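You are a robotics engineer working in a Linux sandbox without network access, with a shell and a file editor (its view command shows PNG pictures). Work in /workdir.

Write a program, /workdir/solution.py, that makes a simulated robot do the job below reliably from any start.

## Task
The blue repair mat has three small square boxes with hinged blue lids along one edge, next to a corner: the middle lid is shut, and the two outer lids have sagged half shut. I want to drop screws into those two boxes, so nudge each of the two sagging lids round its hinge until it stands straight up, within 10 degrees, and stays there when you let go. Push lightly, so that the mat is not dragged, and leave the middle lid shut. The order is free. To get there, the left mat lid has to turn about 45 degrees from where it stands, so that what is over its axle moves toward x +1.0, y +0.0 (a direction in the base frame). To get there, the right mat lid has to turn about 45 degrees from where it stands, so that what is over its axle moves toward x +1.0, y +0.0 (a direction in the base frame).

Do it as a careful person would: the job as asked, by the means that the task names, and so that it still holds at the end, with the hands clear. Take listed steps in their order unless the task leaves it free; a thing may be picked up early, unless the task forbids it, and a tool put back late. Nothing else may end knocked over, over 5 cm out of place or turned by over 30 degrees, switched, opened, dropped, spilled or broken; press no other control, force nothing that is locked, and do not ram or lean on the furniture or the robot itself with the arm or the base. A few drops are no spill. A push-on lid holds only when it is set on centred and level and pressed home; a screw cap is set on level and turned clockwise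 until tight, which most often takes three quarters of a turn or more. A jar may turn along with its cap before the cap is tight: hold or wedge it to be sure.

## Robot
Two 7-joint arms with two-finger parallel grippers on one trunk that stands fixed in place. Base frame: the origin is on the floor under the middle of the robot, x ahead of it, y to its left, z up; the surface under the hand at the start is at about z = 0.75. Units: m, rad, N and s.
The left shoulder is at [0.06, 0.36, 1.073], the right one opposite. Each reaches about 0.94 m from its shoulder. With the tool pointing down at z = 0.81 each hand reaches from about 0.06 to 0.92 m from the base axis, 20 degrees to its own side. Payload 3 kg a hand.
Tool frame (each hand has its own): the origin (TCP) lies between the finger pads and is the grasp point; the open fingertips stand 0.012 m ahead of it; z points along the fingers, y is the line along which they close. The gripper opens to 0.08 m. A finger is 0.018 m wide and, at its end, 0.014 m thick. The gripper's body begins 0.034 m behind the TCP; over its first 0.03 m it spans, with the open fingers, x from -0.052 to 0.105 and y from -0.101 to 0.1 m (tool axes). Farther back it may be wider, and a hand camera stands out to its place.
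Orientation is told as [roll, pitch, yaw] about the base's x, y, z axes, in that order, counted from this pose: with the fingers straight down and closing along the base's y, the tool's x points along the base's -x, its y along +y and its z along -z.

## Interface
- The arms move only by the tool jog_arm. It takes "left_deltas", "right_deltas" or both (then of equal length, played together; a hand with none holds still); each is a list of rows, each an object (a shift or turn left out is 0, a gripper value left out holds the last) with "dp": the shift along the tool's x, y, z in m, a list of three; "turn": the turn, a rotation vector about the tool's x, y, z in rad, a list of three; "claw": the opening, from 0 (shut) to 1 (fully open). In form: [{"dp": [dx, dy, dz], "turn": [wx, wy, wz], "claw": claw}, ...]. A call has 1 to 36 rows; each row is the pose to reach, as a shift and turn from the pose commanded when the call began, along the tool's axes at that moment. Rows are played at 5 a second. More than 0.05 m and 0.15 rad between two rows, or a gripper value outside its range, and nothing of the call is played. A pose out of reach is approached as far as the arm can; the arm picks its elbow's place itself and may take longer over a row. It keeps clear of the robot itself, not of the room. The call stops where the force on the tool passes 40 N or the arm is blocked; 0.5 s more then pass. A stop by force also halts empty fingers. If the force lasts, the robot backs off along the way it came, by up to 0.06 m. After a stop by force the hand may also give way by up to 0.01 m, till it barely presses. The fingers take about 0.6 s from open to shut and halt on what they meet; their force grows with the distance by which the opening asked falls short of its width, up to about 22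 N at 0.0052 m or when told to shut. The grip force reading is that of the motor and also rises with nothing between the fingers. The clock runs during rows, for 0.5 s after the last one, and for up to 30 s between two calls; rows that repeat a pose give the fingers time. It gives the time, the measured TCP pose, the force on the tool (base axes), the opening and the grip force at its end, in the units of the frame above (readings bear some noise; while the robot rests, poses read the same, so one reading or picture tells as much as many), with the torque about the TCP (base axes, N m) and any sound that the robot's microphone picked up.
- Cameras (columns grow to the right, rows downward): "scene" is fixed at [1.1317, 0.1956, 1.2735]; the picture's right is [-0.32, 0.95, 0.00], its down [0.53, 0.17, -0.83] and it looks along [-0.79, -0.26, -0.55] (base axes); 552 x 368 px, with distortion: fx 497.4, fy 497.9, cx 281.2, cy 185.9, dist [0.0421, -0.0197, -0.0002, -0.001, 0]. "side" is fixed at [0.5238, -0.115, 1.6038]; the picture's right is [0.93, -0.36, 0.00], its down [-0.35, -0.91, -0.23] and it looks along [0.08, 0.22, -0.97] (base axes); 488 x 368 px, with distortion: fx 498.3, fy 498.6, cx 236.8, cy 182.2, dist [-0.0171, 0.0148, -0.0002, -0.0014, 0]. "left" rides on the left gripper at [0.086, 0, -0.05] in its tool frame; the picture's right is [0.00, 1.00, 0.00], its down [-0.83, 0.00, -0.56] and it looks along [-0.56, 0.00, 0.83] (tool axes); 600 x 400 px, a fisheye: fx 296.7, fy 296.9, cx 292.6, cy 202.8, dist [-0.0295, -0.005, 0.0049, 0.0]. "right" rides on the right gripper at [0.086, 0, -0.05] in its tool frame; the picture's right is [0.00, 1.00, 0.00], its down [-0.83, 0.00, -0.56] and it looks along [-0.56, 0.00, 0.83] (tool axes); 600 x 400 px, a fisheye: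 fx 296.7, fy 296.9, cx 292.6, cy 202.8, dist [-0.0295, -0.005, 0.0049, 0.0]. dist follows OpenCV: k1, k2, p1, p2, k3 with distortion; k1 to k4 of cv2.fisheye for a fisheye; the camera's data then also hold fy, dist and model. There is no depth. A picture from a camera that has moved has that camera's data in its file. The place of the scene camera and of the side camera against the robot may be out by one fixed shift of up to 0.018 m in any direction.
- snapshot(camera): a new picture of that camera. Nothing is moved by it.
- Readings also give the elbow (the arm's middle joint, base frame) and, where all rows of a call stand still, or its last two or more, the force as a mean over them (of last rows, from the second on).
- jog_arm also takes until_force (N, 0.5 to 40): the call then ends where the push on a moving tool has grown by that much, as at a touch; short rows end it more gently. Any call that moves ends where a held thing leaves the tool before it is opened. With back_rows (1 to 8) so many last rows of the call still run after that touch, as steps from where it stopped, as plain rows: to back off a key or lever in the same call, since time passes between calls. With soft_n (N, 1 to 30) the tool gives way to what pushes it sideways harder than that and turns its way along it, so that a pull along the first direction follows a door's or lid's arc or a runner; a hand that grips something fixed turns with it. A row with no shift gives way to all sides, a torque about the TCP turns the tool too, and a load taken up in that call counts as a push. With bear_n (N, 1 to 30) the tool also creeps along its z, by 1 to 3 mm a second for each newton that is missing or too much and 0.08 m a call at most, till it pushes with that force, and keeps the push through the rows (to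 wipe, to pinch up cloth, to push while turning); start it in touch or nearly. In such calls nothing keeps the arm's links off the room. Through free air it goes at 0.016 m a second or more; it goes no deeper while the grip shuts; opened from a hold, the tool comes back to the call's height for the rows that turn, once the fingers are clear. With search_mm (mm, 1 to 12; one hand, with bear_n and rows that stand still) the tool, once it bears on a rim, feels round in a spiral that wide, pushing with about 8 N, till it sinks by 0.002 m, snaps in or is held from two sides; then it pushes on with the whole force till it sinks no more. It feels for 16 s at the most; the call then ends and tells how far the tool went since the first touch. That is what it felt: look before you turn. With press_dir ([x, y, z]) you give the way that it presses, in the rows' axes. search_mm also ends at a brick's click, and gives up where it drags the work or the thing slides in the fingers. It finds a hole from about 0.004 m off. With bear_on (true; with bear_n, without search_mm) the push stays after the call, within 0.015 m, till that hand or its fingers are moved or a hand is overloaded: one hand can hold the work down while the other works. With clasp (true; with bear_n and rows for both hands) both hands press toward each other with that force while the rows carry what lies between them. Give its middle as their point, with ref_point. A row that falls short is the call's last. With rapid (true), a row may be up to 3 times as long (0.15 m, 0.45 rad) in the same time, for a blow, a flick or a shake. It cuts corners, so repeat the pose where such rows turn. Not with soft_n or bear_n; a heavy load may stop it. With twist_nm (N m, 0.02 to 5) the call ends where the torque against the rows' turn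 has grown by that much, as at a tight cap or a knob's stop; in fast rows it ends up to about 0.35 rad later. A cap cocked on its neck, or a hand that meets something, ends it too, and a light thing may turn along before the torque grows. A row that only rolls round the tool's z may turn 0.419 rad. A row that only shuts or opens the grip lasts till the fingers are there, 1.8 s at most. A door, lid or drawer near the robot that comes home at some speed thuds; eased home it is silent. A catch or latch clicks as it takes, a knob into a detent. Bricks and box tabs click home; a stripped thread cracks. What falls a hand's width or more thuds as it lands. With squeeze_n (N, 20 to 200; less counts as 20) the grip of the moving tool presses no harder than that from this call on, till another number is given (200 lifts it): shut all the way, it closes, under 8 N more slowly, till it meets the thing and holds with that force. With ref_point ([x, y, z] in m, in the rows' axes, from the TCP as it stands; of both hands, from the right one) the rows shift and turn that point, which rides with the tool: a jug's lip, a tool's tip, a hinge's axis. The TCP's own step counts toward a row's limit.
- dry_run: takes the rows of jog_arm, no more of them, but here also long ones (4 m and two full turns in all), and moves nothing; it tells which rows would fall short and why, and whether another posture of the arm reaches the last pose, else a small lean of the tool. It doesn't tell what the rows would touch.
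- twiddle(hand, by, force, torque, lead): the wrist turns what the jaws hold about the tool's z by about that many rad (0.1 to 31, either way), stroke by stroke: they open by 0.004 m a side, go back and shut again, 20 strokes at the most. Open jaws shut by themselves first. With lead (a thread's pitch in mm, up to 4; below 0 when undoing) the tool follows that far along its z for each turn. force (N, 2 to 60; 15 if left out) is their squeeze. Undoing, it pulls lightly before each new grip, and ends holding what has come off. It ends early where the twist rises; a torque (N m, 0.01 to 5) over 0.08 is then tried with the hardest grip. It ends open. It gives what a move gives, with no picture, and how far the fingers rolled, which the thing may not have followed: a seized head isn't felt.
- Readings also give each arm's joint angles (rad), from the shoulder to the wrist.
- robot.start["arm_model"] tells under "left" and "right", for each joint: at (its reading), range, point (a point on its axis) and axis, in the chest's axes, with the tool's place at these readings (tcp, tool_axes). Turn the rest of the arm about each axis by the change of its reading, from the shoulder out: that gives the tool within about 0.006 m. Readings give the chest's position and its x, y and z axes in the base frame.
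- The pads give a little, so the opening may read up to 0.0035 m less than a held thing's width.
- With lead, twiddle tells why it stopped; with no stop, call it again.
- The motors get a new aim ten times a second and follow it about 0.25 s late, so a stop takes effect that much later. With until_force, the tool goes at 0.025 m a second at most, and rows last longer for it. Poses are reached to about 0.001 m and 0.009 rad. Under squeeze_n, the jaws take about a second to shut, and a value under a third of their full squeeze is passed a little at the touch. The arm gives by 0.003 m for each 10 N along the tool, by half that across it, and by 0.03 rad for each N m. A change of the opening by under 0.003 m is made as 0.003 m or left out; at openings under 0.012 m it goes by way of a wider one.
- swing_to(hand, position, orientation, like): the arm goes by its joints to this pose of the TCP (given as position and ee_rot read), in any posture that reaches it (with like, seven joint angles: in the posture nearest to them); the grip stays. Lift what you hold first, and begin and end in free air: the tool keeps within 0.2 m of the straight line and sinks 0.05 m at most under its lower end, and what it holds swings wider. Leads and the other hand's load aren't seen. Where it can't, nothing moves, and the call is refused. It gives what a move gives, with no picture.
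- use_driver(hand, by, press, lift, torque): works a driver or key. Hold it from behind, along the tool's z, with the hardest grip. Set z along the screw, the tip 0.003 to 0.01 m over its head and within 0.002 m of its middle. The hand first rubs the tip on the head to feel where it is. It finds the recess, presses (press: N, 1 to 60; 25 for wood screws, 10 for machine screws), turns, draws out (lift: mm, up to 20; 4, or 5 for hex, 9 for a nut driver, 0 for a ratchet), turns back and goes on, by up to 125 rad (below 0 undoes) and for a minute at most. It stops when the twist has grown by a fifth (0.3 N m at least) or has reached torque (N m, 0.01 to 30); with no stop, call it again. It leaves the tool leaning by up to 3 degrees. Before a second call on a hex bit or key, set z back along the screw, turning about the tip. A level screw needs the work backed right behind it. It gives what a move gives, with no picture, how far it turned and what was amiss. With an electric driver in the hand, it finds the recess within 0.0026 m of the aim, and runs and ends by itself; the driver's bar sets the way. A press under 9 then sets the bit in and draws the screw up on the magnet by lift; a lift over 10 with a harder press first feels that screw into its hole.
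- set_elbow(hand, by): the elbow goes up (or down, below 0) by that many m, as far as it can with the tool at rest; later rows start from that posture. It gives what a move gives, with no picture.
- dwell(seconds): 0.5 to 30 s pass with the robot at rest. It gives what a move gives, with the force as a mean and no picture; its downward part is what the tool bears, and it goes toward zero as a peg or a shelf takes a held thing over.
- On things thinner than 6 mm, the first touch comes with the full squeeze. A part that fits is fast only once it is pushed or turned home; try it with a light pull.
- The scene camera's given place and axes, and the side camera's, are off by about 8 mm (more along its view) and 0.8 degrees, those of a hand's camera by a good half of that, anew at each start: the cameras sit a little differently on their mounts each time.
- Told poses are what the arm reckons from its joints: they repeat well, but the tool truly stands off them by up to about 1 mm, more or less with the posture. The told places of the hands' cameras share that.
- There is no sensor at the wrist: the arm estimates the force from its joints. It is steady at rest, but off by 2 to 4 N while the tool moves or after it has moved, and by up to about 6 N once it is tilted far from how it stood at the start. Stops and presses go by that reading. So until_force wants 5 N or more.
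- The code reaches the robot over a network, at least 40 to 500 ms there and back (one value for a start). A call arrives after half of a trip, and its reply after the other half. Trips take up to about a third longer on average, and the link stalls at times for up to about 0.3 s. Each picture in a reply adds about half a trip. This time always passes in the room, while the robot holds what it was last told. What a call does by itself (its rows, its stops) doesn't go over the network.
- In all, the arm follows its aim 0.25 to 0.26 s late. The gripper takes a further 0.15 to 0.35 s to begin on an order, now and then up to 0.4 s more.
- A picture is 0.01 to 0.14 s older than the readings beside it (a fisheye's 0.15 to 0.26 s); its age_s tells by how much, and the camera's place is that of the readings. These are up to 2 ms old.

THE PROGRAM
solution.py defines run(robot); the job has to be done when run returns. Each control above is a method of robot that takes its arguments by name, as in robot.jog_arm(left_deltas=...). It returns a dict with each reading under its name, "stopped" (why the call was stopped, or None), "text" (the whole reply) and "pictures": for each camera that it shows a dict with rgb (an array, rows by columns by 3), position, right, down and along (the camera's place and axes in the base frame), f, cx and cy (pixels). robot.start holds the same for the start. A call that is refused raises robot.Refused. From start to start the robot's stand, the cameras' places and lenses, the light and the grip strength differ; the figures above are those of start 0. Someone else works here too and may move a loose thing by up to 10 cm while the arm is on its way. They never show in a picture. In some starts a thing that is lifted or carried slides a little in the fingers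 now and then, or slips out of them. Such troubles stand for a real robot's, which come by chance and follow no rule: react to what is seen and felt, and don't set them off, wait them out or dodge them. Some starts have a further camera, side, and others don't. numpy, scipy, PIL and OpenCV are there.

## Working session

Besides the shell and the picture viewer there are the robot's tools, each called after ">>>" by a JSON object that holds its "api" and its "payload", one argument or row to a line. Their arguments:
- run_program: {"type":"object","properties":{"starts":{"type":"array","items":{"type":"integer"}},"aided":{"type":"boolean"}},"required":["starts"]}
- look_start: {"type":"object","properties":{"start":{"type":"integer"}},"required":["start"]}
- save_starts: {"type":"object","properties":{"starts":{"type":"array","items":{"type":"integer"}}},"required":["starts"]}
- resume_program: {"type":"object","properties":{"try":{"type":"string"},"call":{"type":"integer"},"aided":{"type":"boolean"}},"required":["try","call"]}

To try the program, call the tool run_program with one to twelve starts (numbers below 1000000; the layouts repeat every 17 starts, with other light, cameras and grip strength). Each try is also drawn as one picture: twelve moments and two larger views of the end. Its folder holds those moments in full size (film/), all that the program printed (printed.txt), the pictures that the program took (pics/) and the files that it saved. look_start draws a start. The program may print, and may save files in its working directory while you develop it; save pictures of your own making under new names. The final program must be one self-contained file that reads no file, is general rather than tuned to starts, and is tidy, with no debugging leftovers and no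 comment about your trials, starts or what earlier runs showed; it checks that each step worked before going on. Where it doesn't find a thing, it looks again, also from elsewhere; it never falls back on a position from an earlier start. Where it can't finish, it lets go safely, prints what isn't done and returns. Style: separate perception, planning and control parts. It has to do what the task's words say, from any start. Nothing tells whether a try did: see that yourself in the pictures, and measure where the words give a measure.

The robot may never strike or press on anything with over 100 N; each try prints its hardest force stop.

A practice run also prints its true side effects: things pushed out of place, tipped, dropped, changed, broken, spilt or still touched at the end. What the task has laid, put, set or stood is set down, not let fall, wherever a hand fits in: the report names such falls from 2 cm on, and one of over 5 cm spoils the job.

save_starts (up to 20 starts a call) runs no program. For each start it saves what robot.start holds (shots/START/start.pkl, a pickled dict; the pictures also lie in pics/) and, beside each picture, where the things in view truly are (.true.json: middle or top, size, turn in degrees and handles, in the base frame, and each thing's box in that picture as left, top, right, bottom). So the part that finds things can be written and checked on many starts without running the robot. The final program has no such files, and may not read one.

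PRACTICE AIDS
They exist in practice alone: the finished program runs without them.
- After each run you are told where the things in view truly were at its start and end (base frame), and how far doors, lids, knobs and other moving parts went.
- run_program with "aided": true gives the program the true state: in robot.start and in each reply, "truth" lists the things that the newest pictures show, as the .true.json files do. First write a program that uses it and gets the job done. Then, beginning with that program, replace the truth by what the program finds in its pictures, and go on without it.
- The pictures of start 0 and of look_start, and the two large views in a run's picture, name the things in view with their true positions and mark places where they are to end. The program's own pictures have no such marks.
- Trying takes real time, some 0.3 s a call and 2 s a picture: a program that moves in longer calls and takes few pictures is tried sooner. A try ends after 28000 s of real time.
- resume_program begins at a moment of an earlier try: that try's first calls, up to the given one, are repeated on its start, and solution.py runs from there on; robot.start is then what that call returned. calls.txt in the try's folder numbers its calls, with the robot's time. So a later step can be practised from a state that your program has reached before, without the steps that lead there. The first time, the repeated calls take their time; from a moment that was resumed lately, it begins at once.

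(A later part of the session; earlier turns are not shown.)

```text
truly, at the start (base frame, m): left mat lid middle [0.642, 0.058, 0.776], turned to 45.0 degrees (shut 0.0, open 150.0); right mat lid middle [0.642, -0.026, 0.776], turned to 45.0 degrees (shut 0.0, open 150.0); spray button middle [0.412, 0.3, 0.992], slid to -0.0 (shut 0.0, open 0.003); spout cap middle [0.498, 0.314, 0.875], turned -90.0 degrees; contact cleaner can middle [0.412, 0.3, 0.865], turned -90.0 degrees; alcohol bottle middle [0.498, 0.314, 0.806], turned -90.0 degrees; holder thumb screw middle [0.546, 0.182, 0.772], turned to 0.0 degrees (shut 0.0, open 360.0); paste jar lid middle [0.423, 0.2, 0.769], turned -90.0 degrees; stripper switch middle [0.638, 0.299, 0.801], slid to 0.0 (shut 0.0, open 0.008); holder backstop middle [0.546, 0.182, 0.76], slid to 0.0 (shut 0.0, open 0.02); solder paste jar middle [0.423, 0.2, 0.76], turned -90.0 degrees; stained wipe middle [0.458, 0.171, 0.754], its own corners [[0.463, 0.139, 0.75], [0.457, 0.132, 0.751], [0.45, 0.139, 0.752], [0.45, 0.148, 0.753]], 31% lying open; sprung holder jaw middle [0.592, 0.172, 0.762], slid to -0.0 (shut 0.0, open 0.024); circuit board holder middle [0.589, 0.175, 0.76], turned -102.0 degrees; glue stripper motor middle [0.651, 0.266, 0.774], turned 22.0 degrees; glue tube middle [0.501, -0.212, 0.766], turned 171.0 degrees
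truly, at the end (base frame, m): left mat lid middle [0.659, 0.058, 0.783], turned to 89.9 degrees (shut 0.0, open 150.0); right mat lid middle [0.658, -0.026, 0.783], turned to 86.8 degrees (shut 0.0, open 150.0); spray button middle [0.412, 0.3, 0.992], slid to -0.0 (shut 0.0, open 0.003); metal opening pick middle [0.585, 0.005, 0.755], turned -90.0 degrees; middle mat lid middle [0.635, 0.016, 0.759], turned to -0.0 degrees (shut 0.0, open 150.0); dispensing tip middle [0.593, 0.051, 0.756], turned -144.0 degrees; tweezers arm middle [0.527, 0.048, 0.759], turned to -0.0 degrees (shut 0.0, open 3.0); steel tweezers middle [0.519, 0.051, 0.756], turned -25.0 degrees; glue cap middle [0.483, 0.039, 0.757], turned -175.0 degrees; yellow spudger middle [0.64, -0.097, 0.757], turned -90.0 degrees; rubber band middle [0.476, 0.076, 0.755]; plastic pry card middle [0.634, -0.097, 0.753], turned -90.0 degrees; opened phone middle [0.484, -0.075, 0.757], turned -83.0 degrees; sprung holder jaw middle [0.592, 0.172, 0.762], slid to -0.0 (shut 0.0, open 0.024); holder thumb screw middle [0.546, 0.182, 0.772], turned to 0.0 degrees (shut 0.0, open 360.0); circuit board holder middle [0.589, 0.175, 0.76], turned -102.0 degrees
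truly, parts that move: left mat lid turns from 0 (shut) to 150 (open) degrees: 45 at the start, 44.9 to 89.9 on the way, 89.9 at the end; right mat lid turns from 0 (shut) to 150 (open) degrees: 45 at the start, 45 to 86.9 on the way, 86.8 at the end; spray button slides from 0 (shut) to 3 (open) mm: -0 at the start, -0 to -0 on the way, -0 at the end; holder thumb screw turns from 0 (shut) to 360 (open) degrees: 0 at the start, 0 to 0 on the way, 0 at the end; stripper switch slides from 0 (shut) to 8 (open) mm: 0 at the start, 0 to 0 on the way, 0 at the end; holder backstop slides from 0 (shut) to 20 (open) mm: 0 at the start, 0 to 0 on the way, 0 at the end; sprung holder jaw slides from 0 (shut) to 24 (open) mm: -0 at the start, -0 to -0 on the way, -0 at the end; middle mat lid turns from 0 (shut) to 150 (open) degrees: -0 at the start, -0 to -0 on the way, -0 at the end
Done: the right lid stands at 87.3 degrees.
Done: the left lid stands at 90.3 degrees.

start 1111: the program ran to its end; ended at 62 s after 31 calls; force stops 0; side effects: none; picture: runs/007_start1111/film.png
truly, at the start (base frame, m): left mat lid middle [0.692, 0.058, 0.776], turned to 45.0 degrees (shut 0.0, open 150.0); right mat lid middle [0.692, -0.026, 0.776], turned to 45.0 degrees (shut 0.0, open 150.0); spout cap middle [0.548, 0.314, 0.875], turned -90.0 degrees; spray button middle [0.462, 0.3, 0.992], slid to -0.0 (shut 0.0, open 0.003); contact cleaner can middle [0.462, 0.3, 0.865], turned -90.0 degrees; alcohol bottle middle [0.548, 0.314, 0.806], turned -90.0 degrees; stripper switch middle [0.688, 0.299, 0.801], slid to 0.0 (shut 0.0, open 0.008); glue stripper motor middle [0.701, 0.266, 0.774], turned 22.0 degrees; glue tube middle [0.551, -0.212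, 0.766], turned 171.0 degrees; holder thumb screw middle [0.596, 0.182, 0.772], turned to 0.0 degrees (shut 0.0, open 360.0); sensor ribbon middle [0.494, -0.127, 0.758]; silicone repair mat middle [0.56, -0.131, 0.754], turned -90.0 degrees; holder backstop middle [0.596, 0.182, 0.76], slid to 0.0 (shut 0.0, open 0.02); opened phone middle [0.534, -0.075, 0.757], turned -83.0 degrees; sprung holder jaw middle [0.642, 0.172, 0.762], slid to -0.0 (shut 0.0, open 0.024); paste jar lid middle [0.473, 0.2, 0.769], turned -90.0 degrees
truly, at the end (base frame, m): left mat lid middle [0.709, 0.058, 0.783], turned to 90.3 degrees (shut 0.0, open 150.0); right mat lid middle [0.708, -0.026, 0.783], turned to 86.7 degrees (shut 0.0, open 150.0); metal opening pick middle [0.635, 0.005, 0.755], turned -90.0 degrees; middle mat lid middle [0.685, 0.016, 0.759], turned to -0.0 degrees (shut 0.0, open 150.0); dispensing tip middle [0.643, 0.051, 0.756], turned -144.0 degrees; tweezers arm middle [0.577, 0.048, 0.759], turned to -0.0 degrees (shut 0.0, open 3.0); spray button middle [0.462, 0.3, 0.992], slid to -0.0 (shut 0.0, open 0.003); steel tweezers middle [0.569, 0.051, 0.756], turned -25.0 degrees; glue cap middle [0.533, 0.039, 0.757], turned -175.0 degrees; yellow spudger middle [0.69, -0.097, 0.757], turned -90.0 degrees; plastic pry card middle [0.684, -0.097, 0.753], turned -90.0 degrees; rubber band middle [0.526, 0.076, 0.755]; opened phone middle [0.534, -0.075, 0.757], turned -83.0 degrees; sprung holder jaw middle [0.642, 0.172, 0.762], slid to -0.0 (shut 0.0, open 0.024); holder thumb screw middle [0.596, 0.182, 0.772], turned to 0.0 degrees (shut 0.0, open 360.0); circuit board holder middle [0.639, 0.175, 0.76], turned -102.0 degrees
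truly, parts that move: left mat lid turns from 0 (shut) to 150 (open) degrees: 45 at the start, 44.9 to 90.3 on the way, 90.3 at the end; right mat lid turns from 0 (shut) to 150 (open) degrees: 45 at the start, 45 to 86.7 on the way, 86.7 at the end; spray button slides from 0 (shut) to 3 (open) mm: -0 at the start, -0 to -0 on the way, -0 at the end; stripper switch slides from 0 (shut) to 8 (open) mm: 0 at the start, 0 to 0 on the way, 0 at the end; holder thumb screw turns from 0 (shut) to 360 (open) degrees: 0 at the start, 0 to 0 on the way, 0 at the end; holder backstop slides from 0 (shut) to 20 (open) mm: 0 at the start, 0 to 0 on the way, 0 at the end; sprung holder jaw slides from 0 (shut) to 24 (open) mm: -0 at the start, -0 to -0 on the way, -0 at the end; screwdriver swivel cap turns from 0 (shut) to 360 (open) degrees: 0 at the start, 0 to 0 on the way, 0 at the end
Done: the right lid stands at 86.9 degrees.
Done: the left lid stands at 90.5 degrees.

start 1212: the program ran to its end; ended at 61 s after 31 calls; force stops 0; side effects: none; picture: runs/007_start1212/film.png
truly, at the start (base frame, m): left mat lid middle [0.642, 0.009, 0.776], turned to 45.0 degrees (shut 0.0, open 150.0); right mat lid middle [0.642, -0.076, 0.776], turned to 45.0 degrees (shut 0.0, open 150.0); spout cap middle [0.498, 0.264, 0.875], turned -90.0 degrees; spray button middle [0.412, 0.25, 0.992], slid to -0.0 (shut 0.0, open 0.003); stripper switch middle [0.638, 0.249, 0.801], slid to 0.0 (shut 0.0, open 0.008); sensor ribbon middle [0.444, -0.177, 0.758]; silicone repair mat middle [0.51, -0.18, 0.754], turned -90.0 degrees; glue tube middle [0.501, -0.262, 0.766], turned 171.0 degrees; opened phone middle [0.484, -0.125, 0.757], turned -83.0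 degrees; glue stripper motor middle [0.651, 0.216, 0.774], turned 22.0 degrees; stripper rod middle [0.678, 0.15, 0.773], turned to 0.0 degrees (shut 0.0, open 360.0); holder side jaw middle [0.643, 0.125, 0.762], slid to 0.0 (shut 0.0, open 0.016); phone back cover middle [0.413, -0.142, 0.753], turned -83.0 degrees; holder thumb screw middle [0.546, 0.132, 0.772], turned to 0.0 degrees (shut 0.0, open 360.0); sprung holder jaw middle [0.592, 0.122, 0.762], slid to -0.0 (shut 0.0, open 0.024); alcohol bottle middle [0.498, 0.264, 0.806], turned -90.0 degrees
truly, at the end (base frame, m): left mat lid middle [0.659, 0.008, 0.783], turned to 90.1 degrees (shut 0.0, open 150.0); right mat lid middle [0.658, -0.076, 0.783], turned to 88.8 degrees (shut 0.0, open 150.0); metal opening pick middle [0.585, -0.045, 0.755], turned -90.0 degrees; middle mat lid middle [0.635, -0.034, 0.759], turned to -0.0 degrees (shut 0.0, open 150.0); dispensing tip middle [0.593, 0.001, 0.756], turned -144.0 degrees; tweezers arm middle [0.527, -0.002, 0.759], turned to -0.0 degrees (shut 0.0, open 3.0); steel tweezers middle [0.519, 0.002, 0.756], turned -25.0 degrees; glue cap middle [0.482, -0.011, 0.757], turned -175.0 degrees; yellow spudger middle [0.64, -0.147, 0.757], turned -90.0 degrees; plastic pry card middle [0.634, -0.147, 0.753], turned -90.0 degrees; rubber band middle [0.476, 0.026, 0.755]; opened phone middle [0.484, -0.125, 0.757], turned -83.0 degrees; sprung holder jaw middle [0.592, 0.122, 0.762], slid to -0.0 (shut 0.0, open 0.024); holder thumb screw middle [0.546, 0.132, 0.772], turned to 0.0 degrees (shut 0.0, open 360.0); circuit board holder middle [0.589, 0.125, 0.76], turned -102.0 degrees; holder side jaw middle [0.643, 0.125, 0.762], slid to 0.0 (shut 0.0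, open 0.016)
truly, parts that move: left mat lid turns from 0 (shut) to 150 (open) degrees: 45 at the start, 44.9 to 90.1 on the way, 90.1 at the end; right mat lid turns from 0 (shut) to 150 (open) degrees: 45 at the start, 45 to 88.8 on the way, 88.8 at the end; spray button slides from 0 (shut) to 3 (open) mm: -0 at the start, -0 to -0 on the way, -0 at the end; stripper switch slides from 0 (shut) to 8 (open) mm: 0 at the start, 0 to 0 on the way, 0 at the end; stripper rod turns from 0 (shut) to 360 (open) degrees: 0 at the start, 0 to 0 on the way, 0 at the end; holder side jaw slides from 0 (shut) to 16 (open) mm: 0 at the start, 0 to 0 on the way, 0 at the end; holder thumb screw turns from 0 (shut) to 360 (open) degrees: 0 at the start, 0 to 0 on the way, 0 at the end; sprung holder jaw slides from 0 (shut) to 24 (open) mm: -0 at the start, -0 to -0 on the way, -0 at the end
Done: the right lid stands at 89.3 degrees.
Done: the left lid stands at 90.5 degrees.
```

View /workdir/runs/007_start1111/film.png

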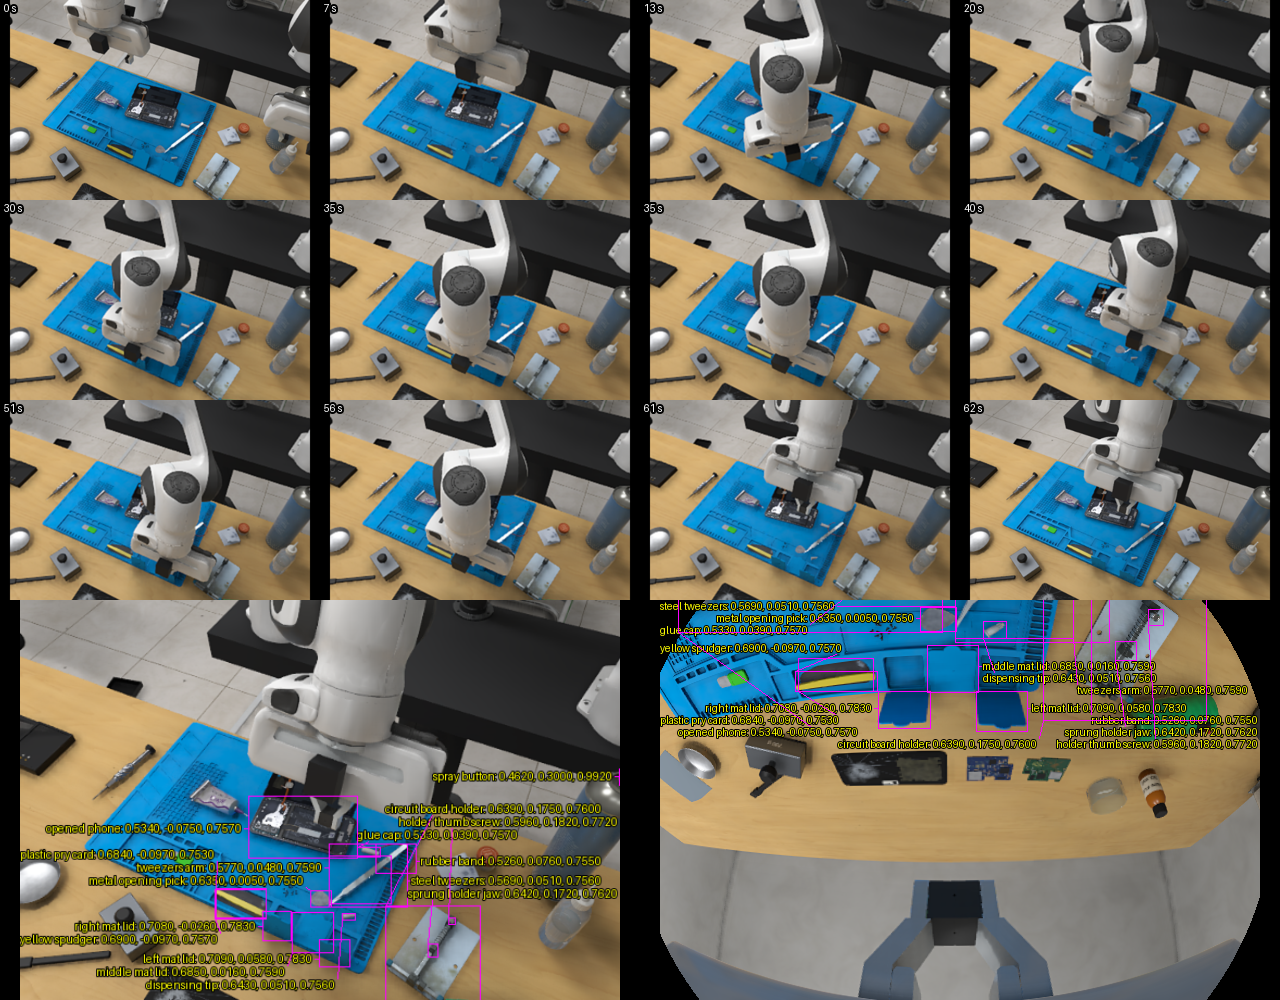

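View /workdir/runs/007_start404/film.png

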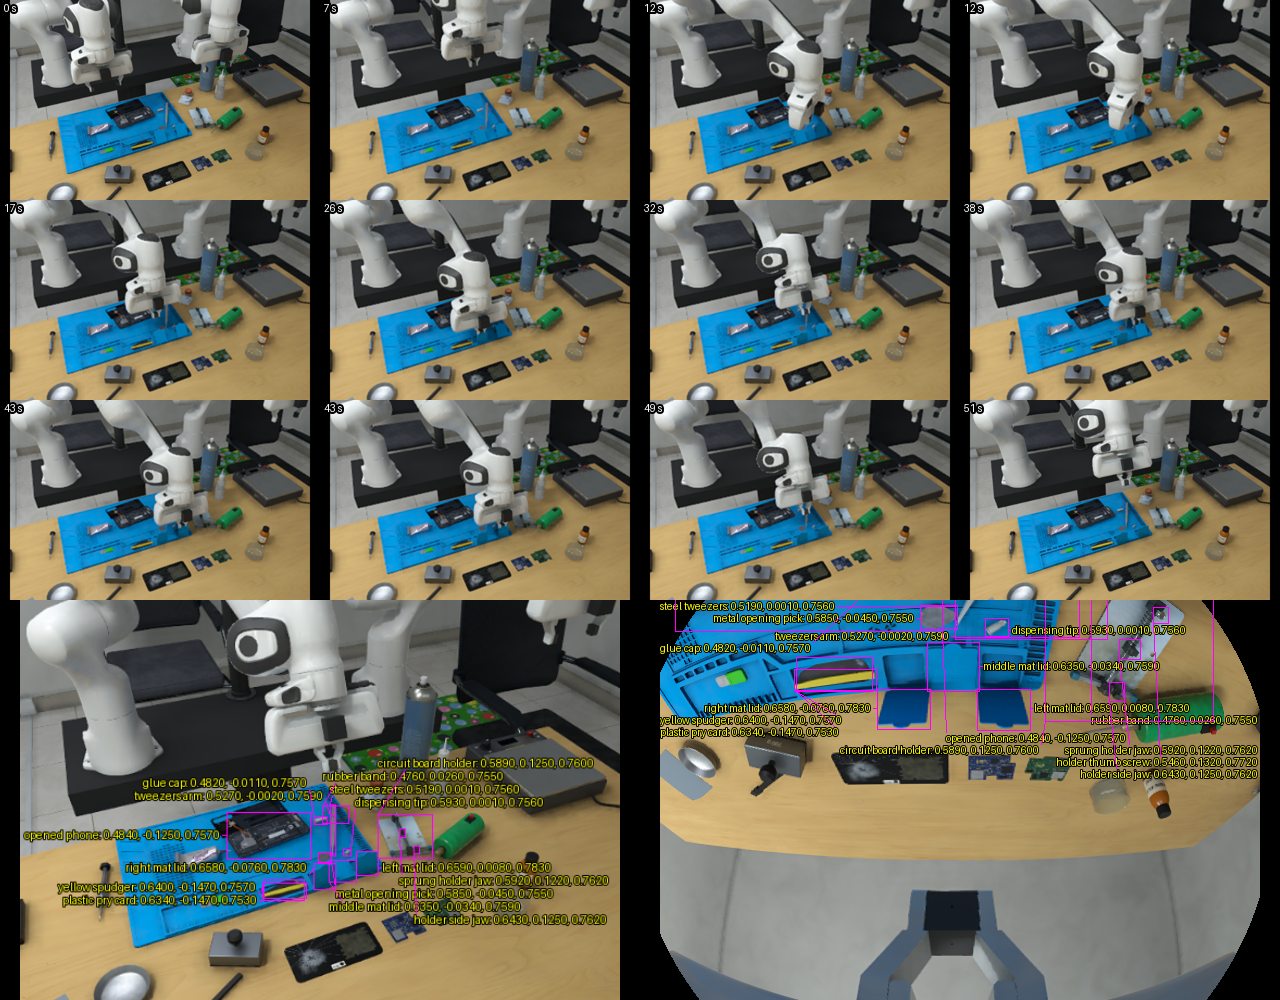

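>>> {"api": "run_program", "payload": {
  "starts": [4817,23456,77001,130579,250013,388888,461203,575757,690420,743219,868686,999331],
  "aided": false
}}

```text
start 4817: the program ran to its end; ended at 59 s after 31 calls; force stops 0; side effects: none; picture: runs/008_start4817/film.png
truly, at the start (base frame, m): left mat lid middle [0.692, 0.059, 0.776], turned to 45.0 degrees (shut 0.0, open 150.0); right mat lid middle [0.692, -0.026, 0.776], turned to 45.0 degrees (shut 0.0, open 150.0); spray button middle [0.462, 0.3, 0.992], slid to -0.0 (shut 0.0, open 0.003); spout cap middle [0.548, 0.314, 0.875], turned -90.0 degrees; contact cleaner can middle [0.462, 0.3, 0.865], turned -90.0 degrees; glue tube middle [0.551, -0.212, 0.766], turned 171.0 degrees; blunt opening shim middle [0.663, -0.22, 0.754], turned -90.0 degrees; precision screwdriver middle [0.57, -0.397, 0.757], turned 81.0 degrees; alcohol bottle middle [0.548, 0.315, 0.806], turned -90.0 degrees; screwdriver swivel cap middle [0.505, -0.386, 0.759], turned to 0.0 degrees (shut 0.0, open 360.0); holder thumb screw middle [0.596, 0.182, 0.772], turned to 0.0 degrees (shut 0.0, open 360.0); paste jar lid middle [0.473, 0.2, 0.769], turned -90.0 degrees; holder backstop middle [0.596, 0.182, 0.76], slid to 0.0 (shut 0.0, open 0.02); solder paste jar middle [0.473, 0.2, 0.76], turned -90.0 degrees; stained wipe middle [0.508, 0.171, 0.754], its own corners [[0.513, 0.139, 0.75], [0.507, 0.132, 0.751], [0.5, 0.14, 0.752], [0.5, 0.149, 0.753]], 31% lying open; stripper switch middle [0.688, 0.299, 0.801], slid to 0.0 (shut 0.0, open 0.008)
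truly, at the end (base frame, m): left mat lid middle [0.709, 0.058, 0.783], turned to 90.0 degrees (shut 0.0, open 150.0); right mat lid middle [0.708, -0.026, 0.783], turned to 88.2 degrees (shut 0.0, open 150.0); spray button middle [0.462, 0.3, 0.992], slid to -0.0 (shut 0.0, open 0.003); metal opening pick middle [0.635, 0.005, 0.755], turned -90.0 degrees; middle mat lid middle [0.685, 0.016, 0.759], turned to -0.0 degrees (shut 0.0, open 150.0); dispensing tip middle [0.643, 0.051, 0.756], turned -144.0 degrees; tweezers arm middle [0.577, 0.048, 0.759], turned to -0.0 degrees (shut 0.0, open 3.0); steel tweezers middle [0.569, 0.052, 0.756], turned -25.0 degrees; glue cap middle [0.532, 0.039, 0.757], turned -175.0 degrees; yellow spudger middle [0.69, -0.097, 0.757], turned -90.0 degrees; plastic pry card middle [0.684, -0.097, 0.753], turned -90.0 degrees; rubber band middle [0.526, 0.076, 0.755]; opened phone middle [0.534, -0.075, 0.757], turned -83.0 degrees; sprung holder jaw middle [0.642, 0.172, 0.762], slid to -0.0 (shut 0.0, open 0.024); holder thumb screw middle [0.596, 0.182, 0.772], turned to 0.0 degrees (shut 0.0, open 360.0); circuit board holder middle [0.639, 0.175, 0.76], turned -102.0 degrees
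truly, parts that move: left mat lid turns from 0 (shut) to 150 (open) degrees: 45 at the start, 44.9 to 90 on the way, 90 at the end; right mat lid turns from 0 (shut) to 150 (open) degrees: 45 at the start, 45 to 88.2 on the way, 88.2 at the end; spray button slides from 0 (shut) to 3 (open) mm: -0 at the start, -0 to -0 on the way, -0 at the end; screwdriver swivel cap turns from 0 (shut) to 360 (open) degrees: 0 at the start, 0 to 0 on the way, 0 at the end; holder thumb screw turns from 0 (shut) to 360 (open) degrees: 0 at the start, 0 to 0 on the way, 0 at the end; holder backstop slides from 0 (shut) to 20 (open) mm: 0 at the start, 0 to 0 on the way, 0 at the end; stripper switch slides from 0 (shut) to 8 (open) mm: 0 at the start, 0 to 0 on the way, 0 at the end; tweezers arm turns from 0 (shut) to 3 (open) degrees: -0 at the start, -0 to -0 on the way, -0 at the end
Done: the right lid stands at 88.7 degrees.
Done: the left lid stands at 90.4 degrees.

start 23456: the program ran to its end; ended at 50 s after 31 calls; force stops 0; side effects: none; picture: runs/008_start23456/film.png
truly, at the start (base frame, m): left mat lid middle [0.642, 0.008, 0.776], turned to 45.0 degrees (shut 0.0, open 150.0); right mat lid middle [0.642, -0.076, 0.776], turned to 45.0 degrees (shut 0.0, open 150.0); spout cap middle [0.498, 0.264, 0.875], turned -90.0 degrees; spray button middle [0.412, 0.25, 0.992], slid to -0.0 (shut 0.0, open 0.003); stripper switch middle [0.638, 0.249, 0.801], slid to 0.0 (shut 0.0, open 0.008); glue stripper motor middle [0.651, 0.216, 0.774], turned 22.0 degrees; flux bottle cap middle [0.79, 0.265, 0.815], turned -90.0 degrees; glue tube middle [0.501, -0.262, 0.766], turned 171.0 degrees; alcohol bottle middle [0.498, 0.264,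 0.806], turned -90.0 degrees; stripper rod middle [0.678, 0.149, 0.773], turned to 0.0 degrees (shut 0.0, open 360.0); contact cleaner can middle [0.412, 0.25, 0.865], turned -90.0 degrees; blunt opening shim middle [0.613, -0.27, 0.754], turned -90.0 degrees; holder side jaw middle [0.643, 0.125, 0.762], slid to 0.0 (shut 0.0, open 0.016); flux bottle middle [0.79, 0.265, 0.784], turned -90.0 degrees; screwdriver swivel cap middle [0.455, -0.436, 0.759], turned to 0.0 degrees (shut 0.0, open 360.0); holder thumb screw middle [0.546, 0.132, 0.772], turned to 0.0 degrees (shut 0.0, open 360.0)
truly, at the end (base frame, m): left mat lid middle [0.658, 0.008, 0.783], turned to 88.6 degrees (shut 0.0, open 150.0); right mat lid middle [0.66, -0.076, 0.783], turned to 91.3 degrees (shut 0.0, open 150.0); metal opening pick middle [0.585, -0.045, 0.755], turned -90.0 degrees; middle mat lid middle [0.635, -0.034, 0.759], turned to -0.0 degrees (shut 0.0, open 150.0); dispensing tip middle [0.593, 0.001, 0.756], turned -144.0 degrees; tweezers arm middle [0.527, -0.002, 0.759], turned to -0.0 degrees (shut 0.0, open 3.0); steel tweezers middle [0.519, 0.001, 0.756], turned -25.0 degrees; glue cap middle [0.482, -0.011, 0.757], turned -175.0 degrees; yellow spudger middle [0.64, -0.147, 0.757], turned -90.0 degrees; plastic pry card middle [0.634, -0.147, 0.753], turned -90.0 degrees; rubber band middle [0.476, 0.026, 0.755]; opened phone middle [0.484, -0.125, 0.757], turned -83.0 degrees; sprung holder jaw middle [0.592, 0.122, 0.762], slid to -0.0 (shut 0.0, open 0.024); holder thumb screw middle [0.546, 0.132, 0.772], turned to 0.0 degrees (shut 0.0, open 360.0); silicone repair mat middle [0.51, -0.181, 0.754], turned -90.0 degrees; circuit board holder middle [0.589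, 0.125, 0.76], turned -102.0 degrees
truly, parts that move: left mat lid turns from 0 (shut) to 150 (open) degrees: 45 at the start, 44.9 to 88.6 on the way, 88.6 at the end; right mat lid turns from 0 (shut) to 150 (open) degrees: 45 at the start, 45 to 91.3 on the way, 91.3 at the end; spray button slides from 0 (shut) to 3 (open) mm: -0 at the start, -0 to -0 on the way, -0 at the end; stripper switch slides from 0 (shut) to 8 (open) mm: 0 at the start, 0 to 0 on the way, 0 at the end; stripper rod turns from 0 (shut) to 360 (open) degrees: 0 at the start, 0 to 0 on the way, 0 at the end; holder side jaw slides from 0 (shut) to 16 (open) mm: 0 at the start, 0 to 0 on the way, 0 at the end; screwdriver swivel cap turns from 0 (shut) to 360 (open) degrees: 0 at the start, 0 to 0 on the way, 0 at the end; holder thumb screw turns from 0 (shut) to 360 (open) degrees: 0 at the start, 0 to 0 on the way, 0 at the end
Done: the right lid stands at 91.1 degrees.
Done: the left lid stands at 88.7 degrees.

start 77001: the program ran to its end; ended at 62 s after 31 calls; force stops 0; side effects: none; picture: runs/008_start77001/film.png
truly, at the start (base frame, m): left mat lid middle [0.642, 0.008, 0.776], turned to 45.0 degrees (shut 0.0, open 150.0); right mat lid middle [0.642, -0.076, 0.776], turned to 45.0 degrees (shut 0.0, open 150.0); blunt opening shim middle [0.613, -0.27, 0.754], turned -90.0 degrees; spout cap middle [0.498, 0.264, 0.875], turned -90.0 degrees; stripper switch middle [0.638, 0.249, 0.801], slid to 0.0 (shut 0.0, open 0.008); glue tube middle [0.501, -0.262, 0.766], turned 171.0 degrees; silicone repair mat middle [0.51, -0.181, 0.754], turned -90.0 degrees; glue stripper motor middle [0.651, 0.216, 0.774], turned 22.0 degrees;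 spray button middle [0.412, 0.25, 0.992], slid to -0.0 (shut 0.0, open 0.003); yellow spudger middle [0.64, -0.147, 0.757], turned -90.0 degrees; plastic pry card middle [0.634, -0.147, 0.753], turned -90.0 degrees; stripper rod middle [0.678, 0.149, 0.773], turned to 0.0 degrees (shut 0.0, open 360.0); press weight middle [0.735, -0.26, 0.776], turned -114.0 degrees; alcohol bottle middle [0.498, 0.264, 0.806], turned -90.0 degrees; holder side jaw middle [0.643, 0.125, 0.762], slid to 0.0 (shut 0.0, open 0.016); flux bottle cap middle [0.79, 0.265, 0.815], turned -90.0 degrees
truly, at the end (base frame, m): left mat lid middle [0.659, 0.008, 0.783], turned to 89.0 degrees (shut 0.0, open 150.0); right mat lid middle [0.658, -0.076, 0.783], turned to 88.9 degrees (shut 0.0, open 150.0); metal opening pick middle [0.585, -0.045, 0.755], turned -90.0 degrees; middle mat lid middle [0.635, -0.034, 0.759], turned to -0.0 degrees (shut 0.0, open 150.0); dispensing tip middle [0.593, 0.001, 0.756], turned -144.0 degrees; tweezers arm middle [0.527, -0.002, 0.759], turned to -0.0 degrees (shut 0.0, open 3.0); steel tweezers middle [0.519, 0.001, 0.756], turned -25.0 degrees; glue cap middle [0.482, -0.011, 0.757], turned -175.0 degrees; yellow spudger middle [0.64, -0.147, 0.757], turned -90.0 degrees; plastic pry card middle [0.634, -0.147, 0.753], turned -90.0 degrees; rubber band middle [0.476, 0.026, 0.755]; opened phone middle [0.484, -0.125, 0.757], turned -83.0 degrees; sprung holder jaw middle [0.592, 0.122, 0.762], slid to -0.0 (shut 0.0, open 0.024); holder thumb screw middle [0.546, 0.132, 0.772], turned to 0.0 degrees (shut 0.0, open 360.0); circuit board holder middle [0.589, 0.125, 0.76], turned -102.0 degrees; holder side jaw middle [0.643, 0.125, 0.762], slid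 to 0.0 (shut 0.0, open 0.016)
truly, parts that move: left mat lid turns from 0 (shut) to 150 (open) degrees: 45 at the start, 44.9 to 89 on the way, 89 at the end; right mat lid turns from 0 (shut) to 150 (open) degrees: 45 at the start, 45 to 88.9 on the way, 88.9 at the end; stripper switch slides from 0 (shut) to 8 (open) mm: 0 at the start, 0 to 0 on the way, 0 at the end; spray button slides from 0 (shut) to 3 (open) mm: -0 at the start, -0 to -0 on the way, -0 at the end; stripper rod turns from 0 (shut) to 360 (open) degrees: 0 at the start, 0 to 0 on the way, 0 at the end; holder side jaw slides from 0 (shut) to 16 (open) mm: 0 at the start, 0 to 0 on the way, 0 at the end; screwdriver swivel cap turns from 0 (shut) to 360 (open) degrees: 0 at the start, 0 to 0 on the way, 0 at the end; tweezers arm turns from 0 (shut) to 3 (open) degrees: -0 at the start, -0 to -0 on the way, -0 at the end
Done: the right lid stands at 89.0 degrees.
Done: the left lid stands at 89.2 degrees.

start 130579: the program ran to its end; ended at 59 s after 31 calls; force stops 0; side effects: none; picture: runs/008_start130579/film.png
truly, at the start (base frame, m): left mat lid middle [0.642, 0.009, 0.776], turned to 45.0 degrees (shut 0.0, open 150.0); right mat lid middle [0.642, -0.076, 0.776], turned to 45.0 degrees (shut 0.0, open 150.0); glue tube middle [0.501, -0.262, 0.766], turned 171.0 degrees; sensor ribbon middle [0.444, -0.177, 0.758]; silicone repair mat middle [0.51, -0.18, 0.754], turned -90.0 degrees; stripper switch middle [0.638, 0.249, 0.801], slid to 0.0 (shut 0.0, open 0.008); opened phone middle [0.484, -0.125, 0.757], turned -83.0 degrees; spout cap middle [0.498, 0.264, 0.875], turned -90.0 degrees; phone back cover middle [0.413, -0.142, 0.753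], turned -83.0 degrees; flux bottle cap middle [0.79, 0.265, 0.815], turned -90.0 degrees; stripper rod middle [0.678, 0.15, 0.773], turned to 0.0 degrees (shut 0.0, open 360.0); glue stripper motor middle [0.651, 0.216, 0.774], turned 22.0 degrees; blunt opening shim middle [0.613, -0.27, 0.754], turned -90.0 degrees; spray button middle [0.412, 0.25, 0.992], slid to -0.0 (shut 0.0, open 0.003); holder side jaw middle [0.643, 0.125, 0.762], slid to 0.0 (shut 0.0, open 0.016); screwdriver swivel cap middle [0.455, -0.436, 0.759], turned to 0.0 degrees (shut 0.0, open 360.0)
truly, at the end (base frame, m): left mat lid middle [0.659, 0.008, 0.783], turned to 90.3 degrees (shut 0.0, open 150.0); right mat lid middle [0.658, -0.076, 0.783], turned to 88.4 degrees (shut 0.0, open 150.0); metal opening pick middle [0.585, -0.045, 0.755], turned -90.0 degrees; middle mat lid middle [0.635, -0.034, 0.759], turned to -0.0 degrees (shut 0.0, open 150.0); dispensing tip middle [0.593, 0.001, 0.756], turned -144.0 degrees; tweezers arm middle [0.527, -0.002, 0.759], turned to -0.0 degrees (shut 0.0, open 3.0); steel tweezers middle [0.519, 0.002, 0.756], turned -25.0 degrees; glue cap middle [0.482, -0.011, 0.757], turned -175.0 degrees; yellow spudger middle [0.64, -0.147, 0.757], turned -90.0 degrees; plastic pry card middle [0.634, -0.147, 0.753], turned -90.0 degrees; rubber band middle [0.476, 0.026, 0.755]; opened phone middle [0.484, -0.125, 0.757], turned -83.0 degrees; sprung holder jaw middle [0.592, 0.122, 0.762], slid to -0.0 (shut 0.0, open 0.024); holder thumb screw middle [0.546, 0.132, 0.772], turned to 0.0 degrees (shut 0.0, open 360.0); circuit board holder middle [0.589, 0.125, 0.76], turned -102.0 degrees; holder side jaw middle [0.643, 0.125, 0.762], slid to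 0.0 (shut 0.0, open 0.016)
truly, parts that move: left mat lid turns from 0 (shut) to 150 (open) degrees: 45 at the start, 44.9 to 90.3 on the way, 90.3 at the end; right mat lid turns from 0 (shut) to 150 (open) degrees: 45 at the start, 45 to 88.5 on the way, 88.4 at the end; stripper switch slides from 0 (shut) to 8 (open) mm: 0 at the start, 0 to 0 on the way, 0 at the end; stripper rod turns from 0 (shut) to 360 (open) degrees: 0 at the start, 0 to 0 on the way, 0 at the end; spray button slides from 0 (shut) to 3 (open) mm: -0 at the start, -0 to -0 on the way, -0 at the end; holder side jaw slides from 0 (shut) to 16 (open) mm: 0 at the start, 0 to 0 on the way, 0 at the end; screwdriver swivel cap turns from 0 (shut) to 360 (open) degrees: 0 at the start, 0 to 0 on the way, 0 at the end; tweezers arm turns from 0 (shut) to 3 (open) degrees: -0 at the start, -0 to -0 on the way, -0 at the end
Done: the right lid stands at 88.7 degrees.
Done: the left lid stands at 90.6 degrees.

start 250013: the program ran to its end; ended at 51 s after 31 calls; force stops 0; side effects: none; picture: runs/008_start250013/film.png
truly, at the start (base frame, m): left mat lid middle [0.642, 0.008, 0.776], turned to 45.0 degrees (shut 0.0, open 150.0); right mat lid middle [0.642, -0.076, 0.776], turned to 45.0 degrees (shut 0.0, open 150.0); spout cap middle [0.498, 0.264, 0.875], turned -90.0 degrees; stripper switch middle [0.638, 0.249, 0.801], slid to 0.0 (shut 0.0, open 0.008); spray button middle [0.412, 0.25, 0.992], slid to -0.0 (shut 0.0, open 0.003); alcohol bottle middle [0.498, 0.264, 0.806], turned -90.0 degrees; holder thumb screw middle [0.546, 0.132, 0.772], turned to 0.0 degrees (shut 0.0, open 360.0); contact cleaner can middle [0.412, 0.25, 0.865],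 turned -90.0 degrees; glue stripper motor middle [0.651, 0.216, 0.774], turned 22.0 degrees; sprung holder jaw middle [0.592, 0.122, 0.762], slid to -0.0 (shut 0.0, open 0.024); holder backstop middle [0.546, 0.132, 0.76], slid to 0.0 (shut 0.0, open 0.02); circuit board holder middle [0.589, 0.125, 0.76], turned -102.0 degrees; stripper rod middle [0.678, 0.149, 0.773], turned to 0.0 degrees (shut 0.0, open 360.0); holder side jaw middle [0.643, 0.125, 0.762], slid to 0.0 (shut 0.0, open 0.016); paste jar lid middle [0.423, 0.15, 0.769], turned -90.0 degrees; stained wipe middle [0.458, 0.121, 0.754], its own corners [[0.463, 0.089, 0.75], [0.457, 0.082, 0.751], [0.45, 0.089, 0.752], [0.45, 0.098, 0.753]], 31% lying open
truly, at the end (base frame, m): left mat lid middle [0.658, 0.008, 0.783], turned to 88.6 degrees (shut 0.0, open 150.0); right mat lid middle [0.659, -0.076, 0.783], turned to 89.4 degrees (shut 0.0, open 150.0); metal opening pick middle [0.585, -0.045, 0.755], turned -90.0 degrees; middle mat lid middle [0.635, -0.034, 0.759], turned to -0.0 degrees (shut 0.0, open 150.0); dispensing tip middle [0.593, 0.001, 0.756], turned -144.0 degrees; tweezers arm middle [0.527, -0.002, 0.759], turned to -0.0 degrees (shut 0.0, open 3.0); steel tweezers middle [0.519, 0.001, 0.756], turned -25.0 degrees; glue cap middle [0.482, -0.011, 0.757], turned -175.0 degrees; yellow spudger middle [0.64, -0.147, 0.757], turned -90.0 degrees; plastic pry card middle [0.634, -0.147, 0.753], turned -90.0 degrees; rubber band middle [0.476, 0.026, 0.755]; opened phone middle [0.484, -0.125, 0.757], turned -83.0 degrees; sprung holder jaw middle [0.592, 0.122, 0.762], slid to -0.0 (shut 0.0, open 0.024); holder thumb screw middle [0.546, 0.132, 0.772], turned to 0.0 degrees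 (shut 0.0, open 360.0); circuit board holder middle [0.589, 0.125, 0.76], turned -102.0 degrees; holder side jaw middle [0.643, 0.125, 0.762], slid to 0.0 (shut 0.0, open 0.016)
truly, parts that move: left mat lid turns from 0 (shut) to 150 (open) degrees: 45 at the start, 44.9 to 88.6 on the way, 88.6 at the end; right mat lid turns from 0 (shut) to 150 (open) degrees: 45 at the start, 45 to 89.4 on the way, 89.4 at the end; stripper switch slides from 0 (shut) to 8 (open) mm: 0 at the start, 0 to 0 on the way, 0 at the end; spray button slides from 0 (shut) to 3 (open) mm: -0 at the start, -0 to -0 on the way, -0 at the end; holder thumb screw turns from 0 (shut) to 360 (open) degrees: 0 at the start, 0 to 0 on the way, 0 at the end; sprung holder jaw slides from 0 (shut) to 24 (open) mm: -0 at the start, -0 to -0 on the way, -0 at the end; holder backstop slides from 0 (shut) to 20 (open) mm: 0 at the start, 0 to 0 on the way, 0 at the end; stripper rod turns from 0 (shut) to 360 (open) degrees: 0 at the start, 0 to 0 on the way, 0 at the end
Done: the right lid stands at 90.1 degrees.
Done: the left lid stands at 89.2 degrees.

start 388888: the program ran to its end; ended at 50 s after 31 calls; force stops 0; side effects: none; picture: runs/008_start388888/film.png
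truly, at the start (base frame, m): left mat lid middle [0.642, 0.008, 0.776], turned to 45.0 degrees (shut 0.0, open 150.0); right mat lid middle [0.642, -0.076, 0.776], turned to 45.0 degrees (shut 0.0, open 150.0); stripper switch middle [0.638, 0.249, 0.801], slid to 0.0 (shut 0.0, open 0.008); spout cap middle [0.498, 0.264, 0.875], turned -90.0 degrees; glue stripper motor middle [0.651, 0.216, 0.774], turned 22.0 degrees; stripper rod middle [0.678, 0.149, 0.773], turned to 0.0 degrees (shut 0.0, open 360.0); holder side jaw middle [0.643, 0.125, 0.762], slid to 0.0 (shut 0.0, open 0.016); sprung holder jaw middle [0.592, 0.122, 0.762], slid to -0.0 (shut 0.0, open 0.024); holder thumb screw middle [0.546, 0.132, 0.772], turned to 0.0 degrees (shut 0.0, open 360.0); circuit board holder middle [0.589, 0.125, 0.76], turned -102.0 degrees; holder backstop middle [0.546, 0.132, 0.76], slid to 0.0 (shut 0.0, open 0.02); alcohol bottle middle [0.498, 0.264, 0.806], turned -90.0 degrees; flux bottle cap middle [0.79, 0.265, 0.815], turned -90.0 degrees; spray button middle [0.412, 0.25, 0.992], slid to -0.0 (shut 0.0, open 0.003); flux bottle middle [0.79, 0.265, 0.784], turned -90.0 degrees; contact cleaner can middle [0.412, 0.25, 0.865], turned -90.0 degrees
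truly, at the end (base frame, m): left mat lid middle [0.659, 0.008, 0.783], turned to 90.5 degrees (shut 0.0, open 150.0); right mat lid middle [0.658, -0.076, 0.783], turned to 88.4 degrees (shut 0.0, open 150.0); metal opening pick middle [0.585, -0.045, 0.755], turned -90.0 degrees; middle mat lid middle [0.635, -0.034, 0.759], turned to -0.0 degrees (shut 0.0, open 150.0); dispensing tip middle [0.593, 0.001, 0.756], turned -144.0 degrees; tweezers arm middle [0.527, -0.002, 0.759], turned to -0.0 degrees (shut 0.0, open 3.0); steel tweezers middle [0.519, 0.001, 0.756], turned -25.0 degrees; glue cap middle [0.482, -0.011, 0.757], turned -175.0 degrees; yellow spudger middle [0.64, -0.147, 0.757], turned -90.0 degrees; plastic pry card middle [0.634, -0.147, 0.753], turned -90.0 degrees; rubber band middle [0.476, 0.026, 0.755]; opened phone middle [0.484, -0.125, 0.757], turned -83.0 degrees; sprung holder jaw middle [0.592, 0.122, 0.762], slid to -0.0 (shut 0.0, open 0.024); holder thumb screw middle [0.546, 0.132, 0.772], turned to 0.0 degrees (shut 0.0, open 360.0); circuit board holder middle [0.589, 0.125, 0.76], turned -102.0 degrees; holder side jaw middle [0.643, 0.125, 0.762], slid to 0.0 (shut 0.0, open 0.016)
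truly, parts that move: left mat lid turns from 0 (shut) to 150 (open) degrees: 45 at the start, 44.9 to 90.5 on the way, 90.5 at the end; right mat lid turns from 0 (shut) to 150 (open) degrees: 45 at the start, 45 to 88.4 on the way, 88.4 at the end; stripper switch slides from 0 (shut) to 8 (open) mm: 0 at the start, 0 to 0 on the way, 0 at the end; stripper rod turns from 0 (shut) to 360 (open) degrees: 0 at the start, 0 to 0 on the way, 0 at the end; holder side jaw slides from 0 (shut) to 16 (open) mm: 0 at the start, 0 to 0 on the way, 0 at the end; sprung holder jaw slides from 0 (shut) to 24 (open) mm: -0 at the start, -0 to -0 on the way, -0 at the end; holder thumb screw turns from 0 (shut) to 360 (open) degrees: 0 at the start, 0 to 0 on the way, 0 at the end; holder backstop slides from 0 (shut) to 20 (open) mm: 0 at the start, 0 to 0 on the way, 0 at the end
Done: the right lid stands at 88.4 degrees.
Done: the left lid stands at 90.7 degrees.

start 461203: the program ran to its end; ended at 50 s after 31 calls; force stops 0; side effects: none; picture: runs/008_start461203/film.png
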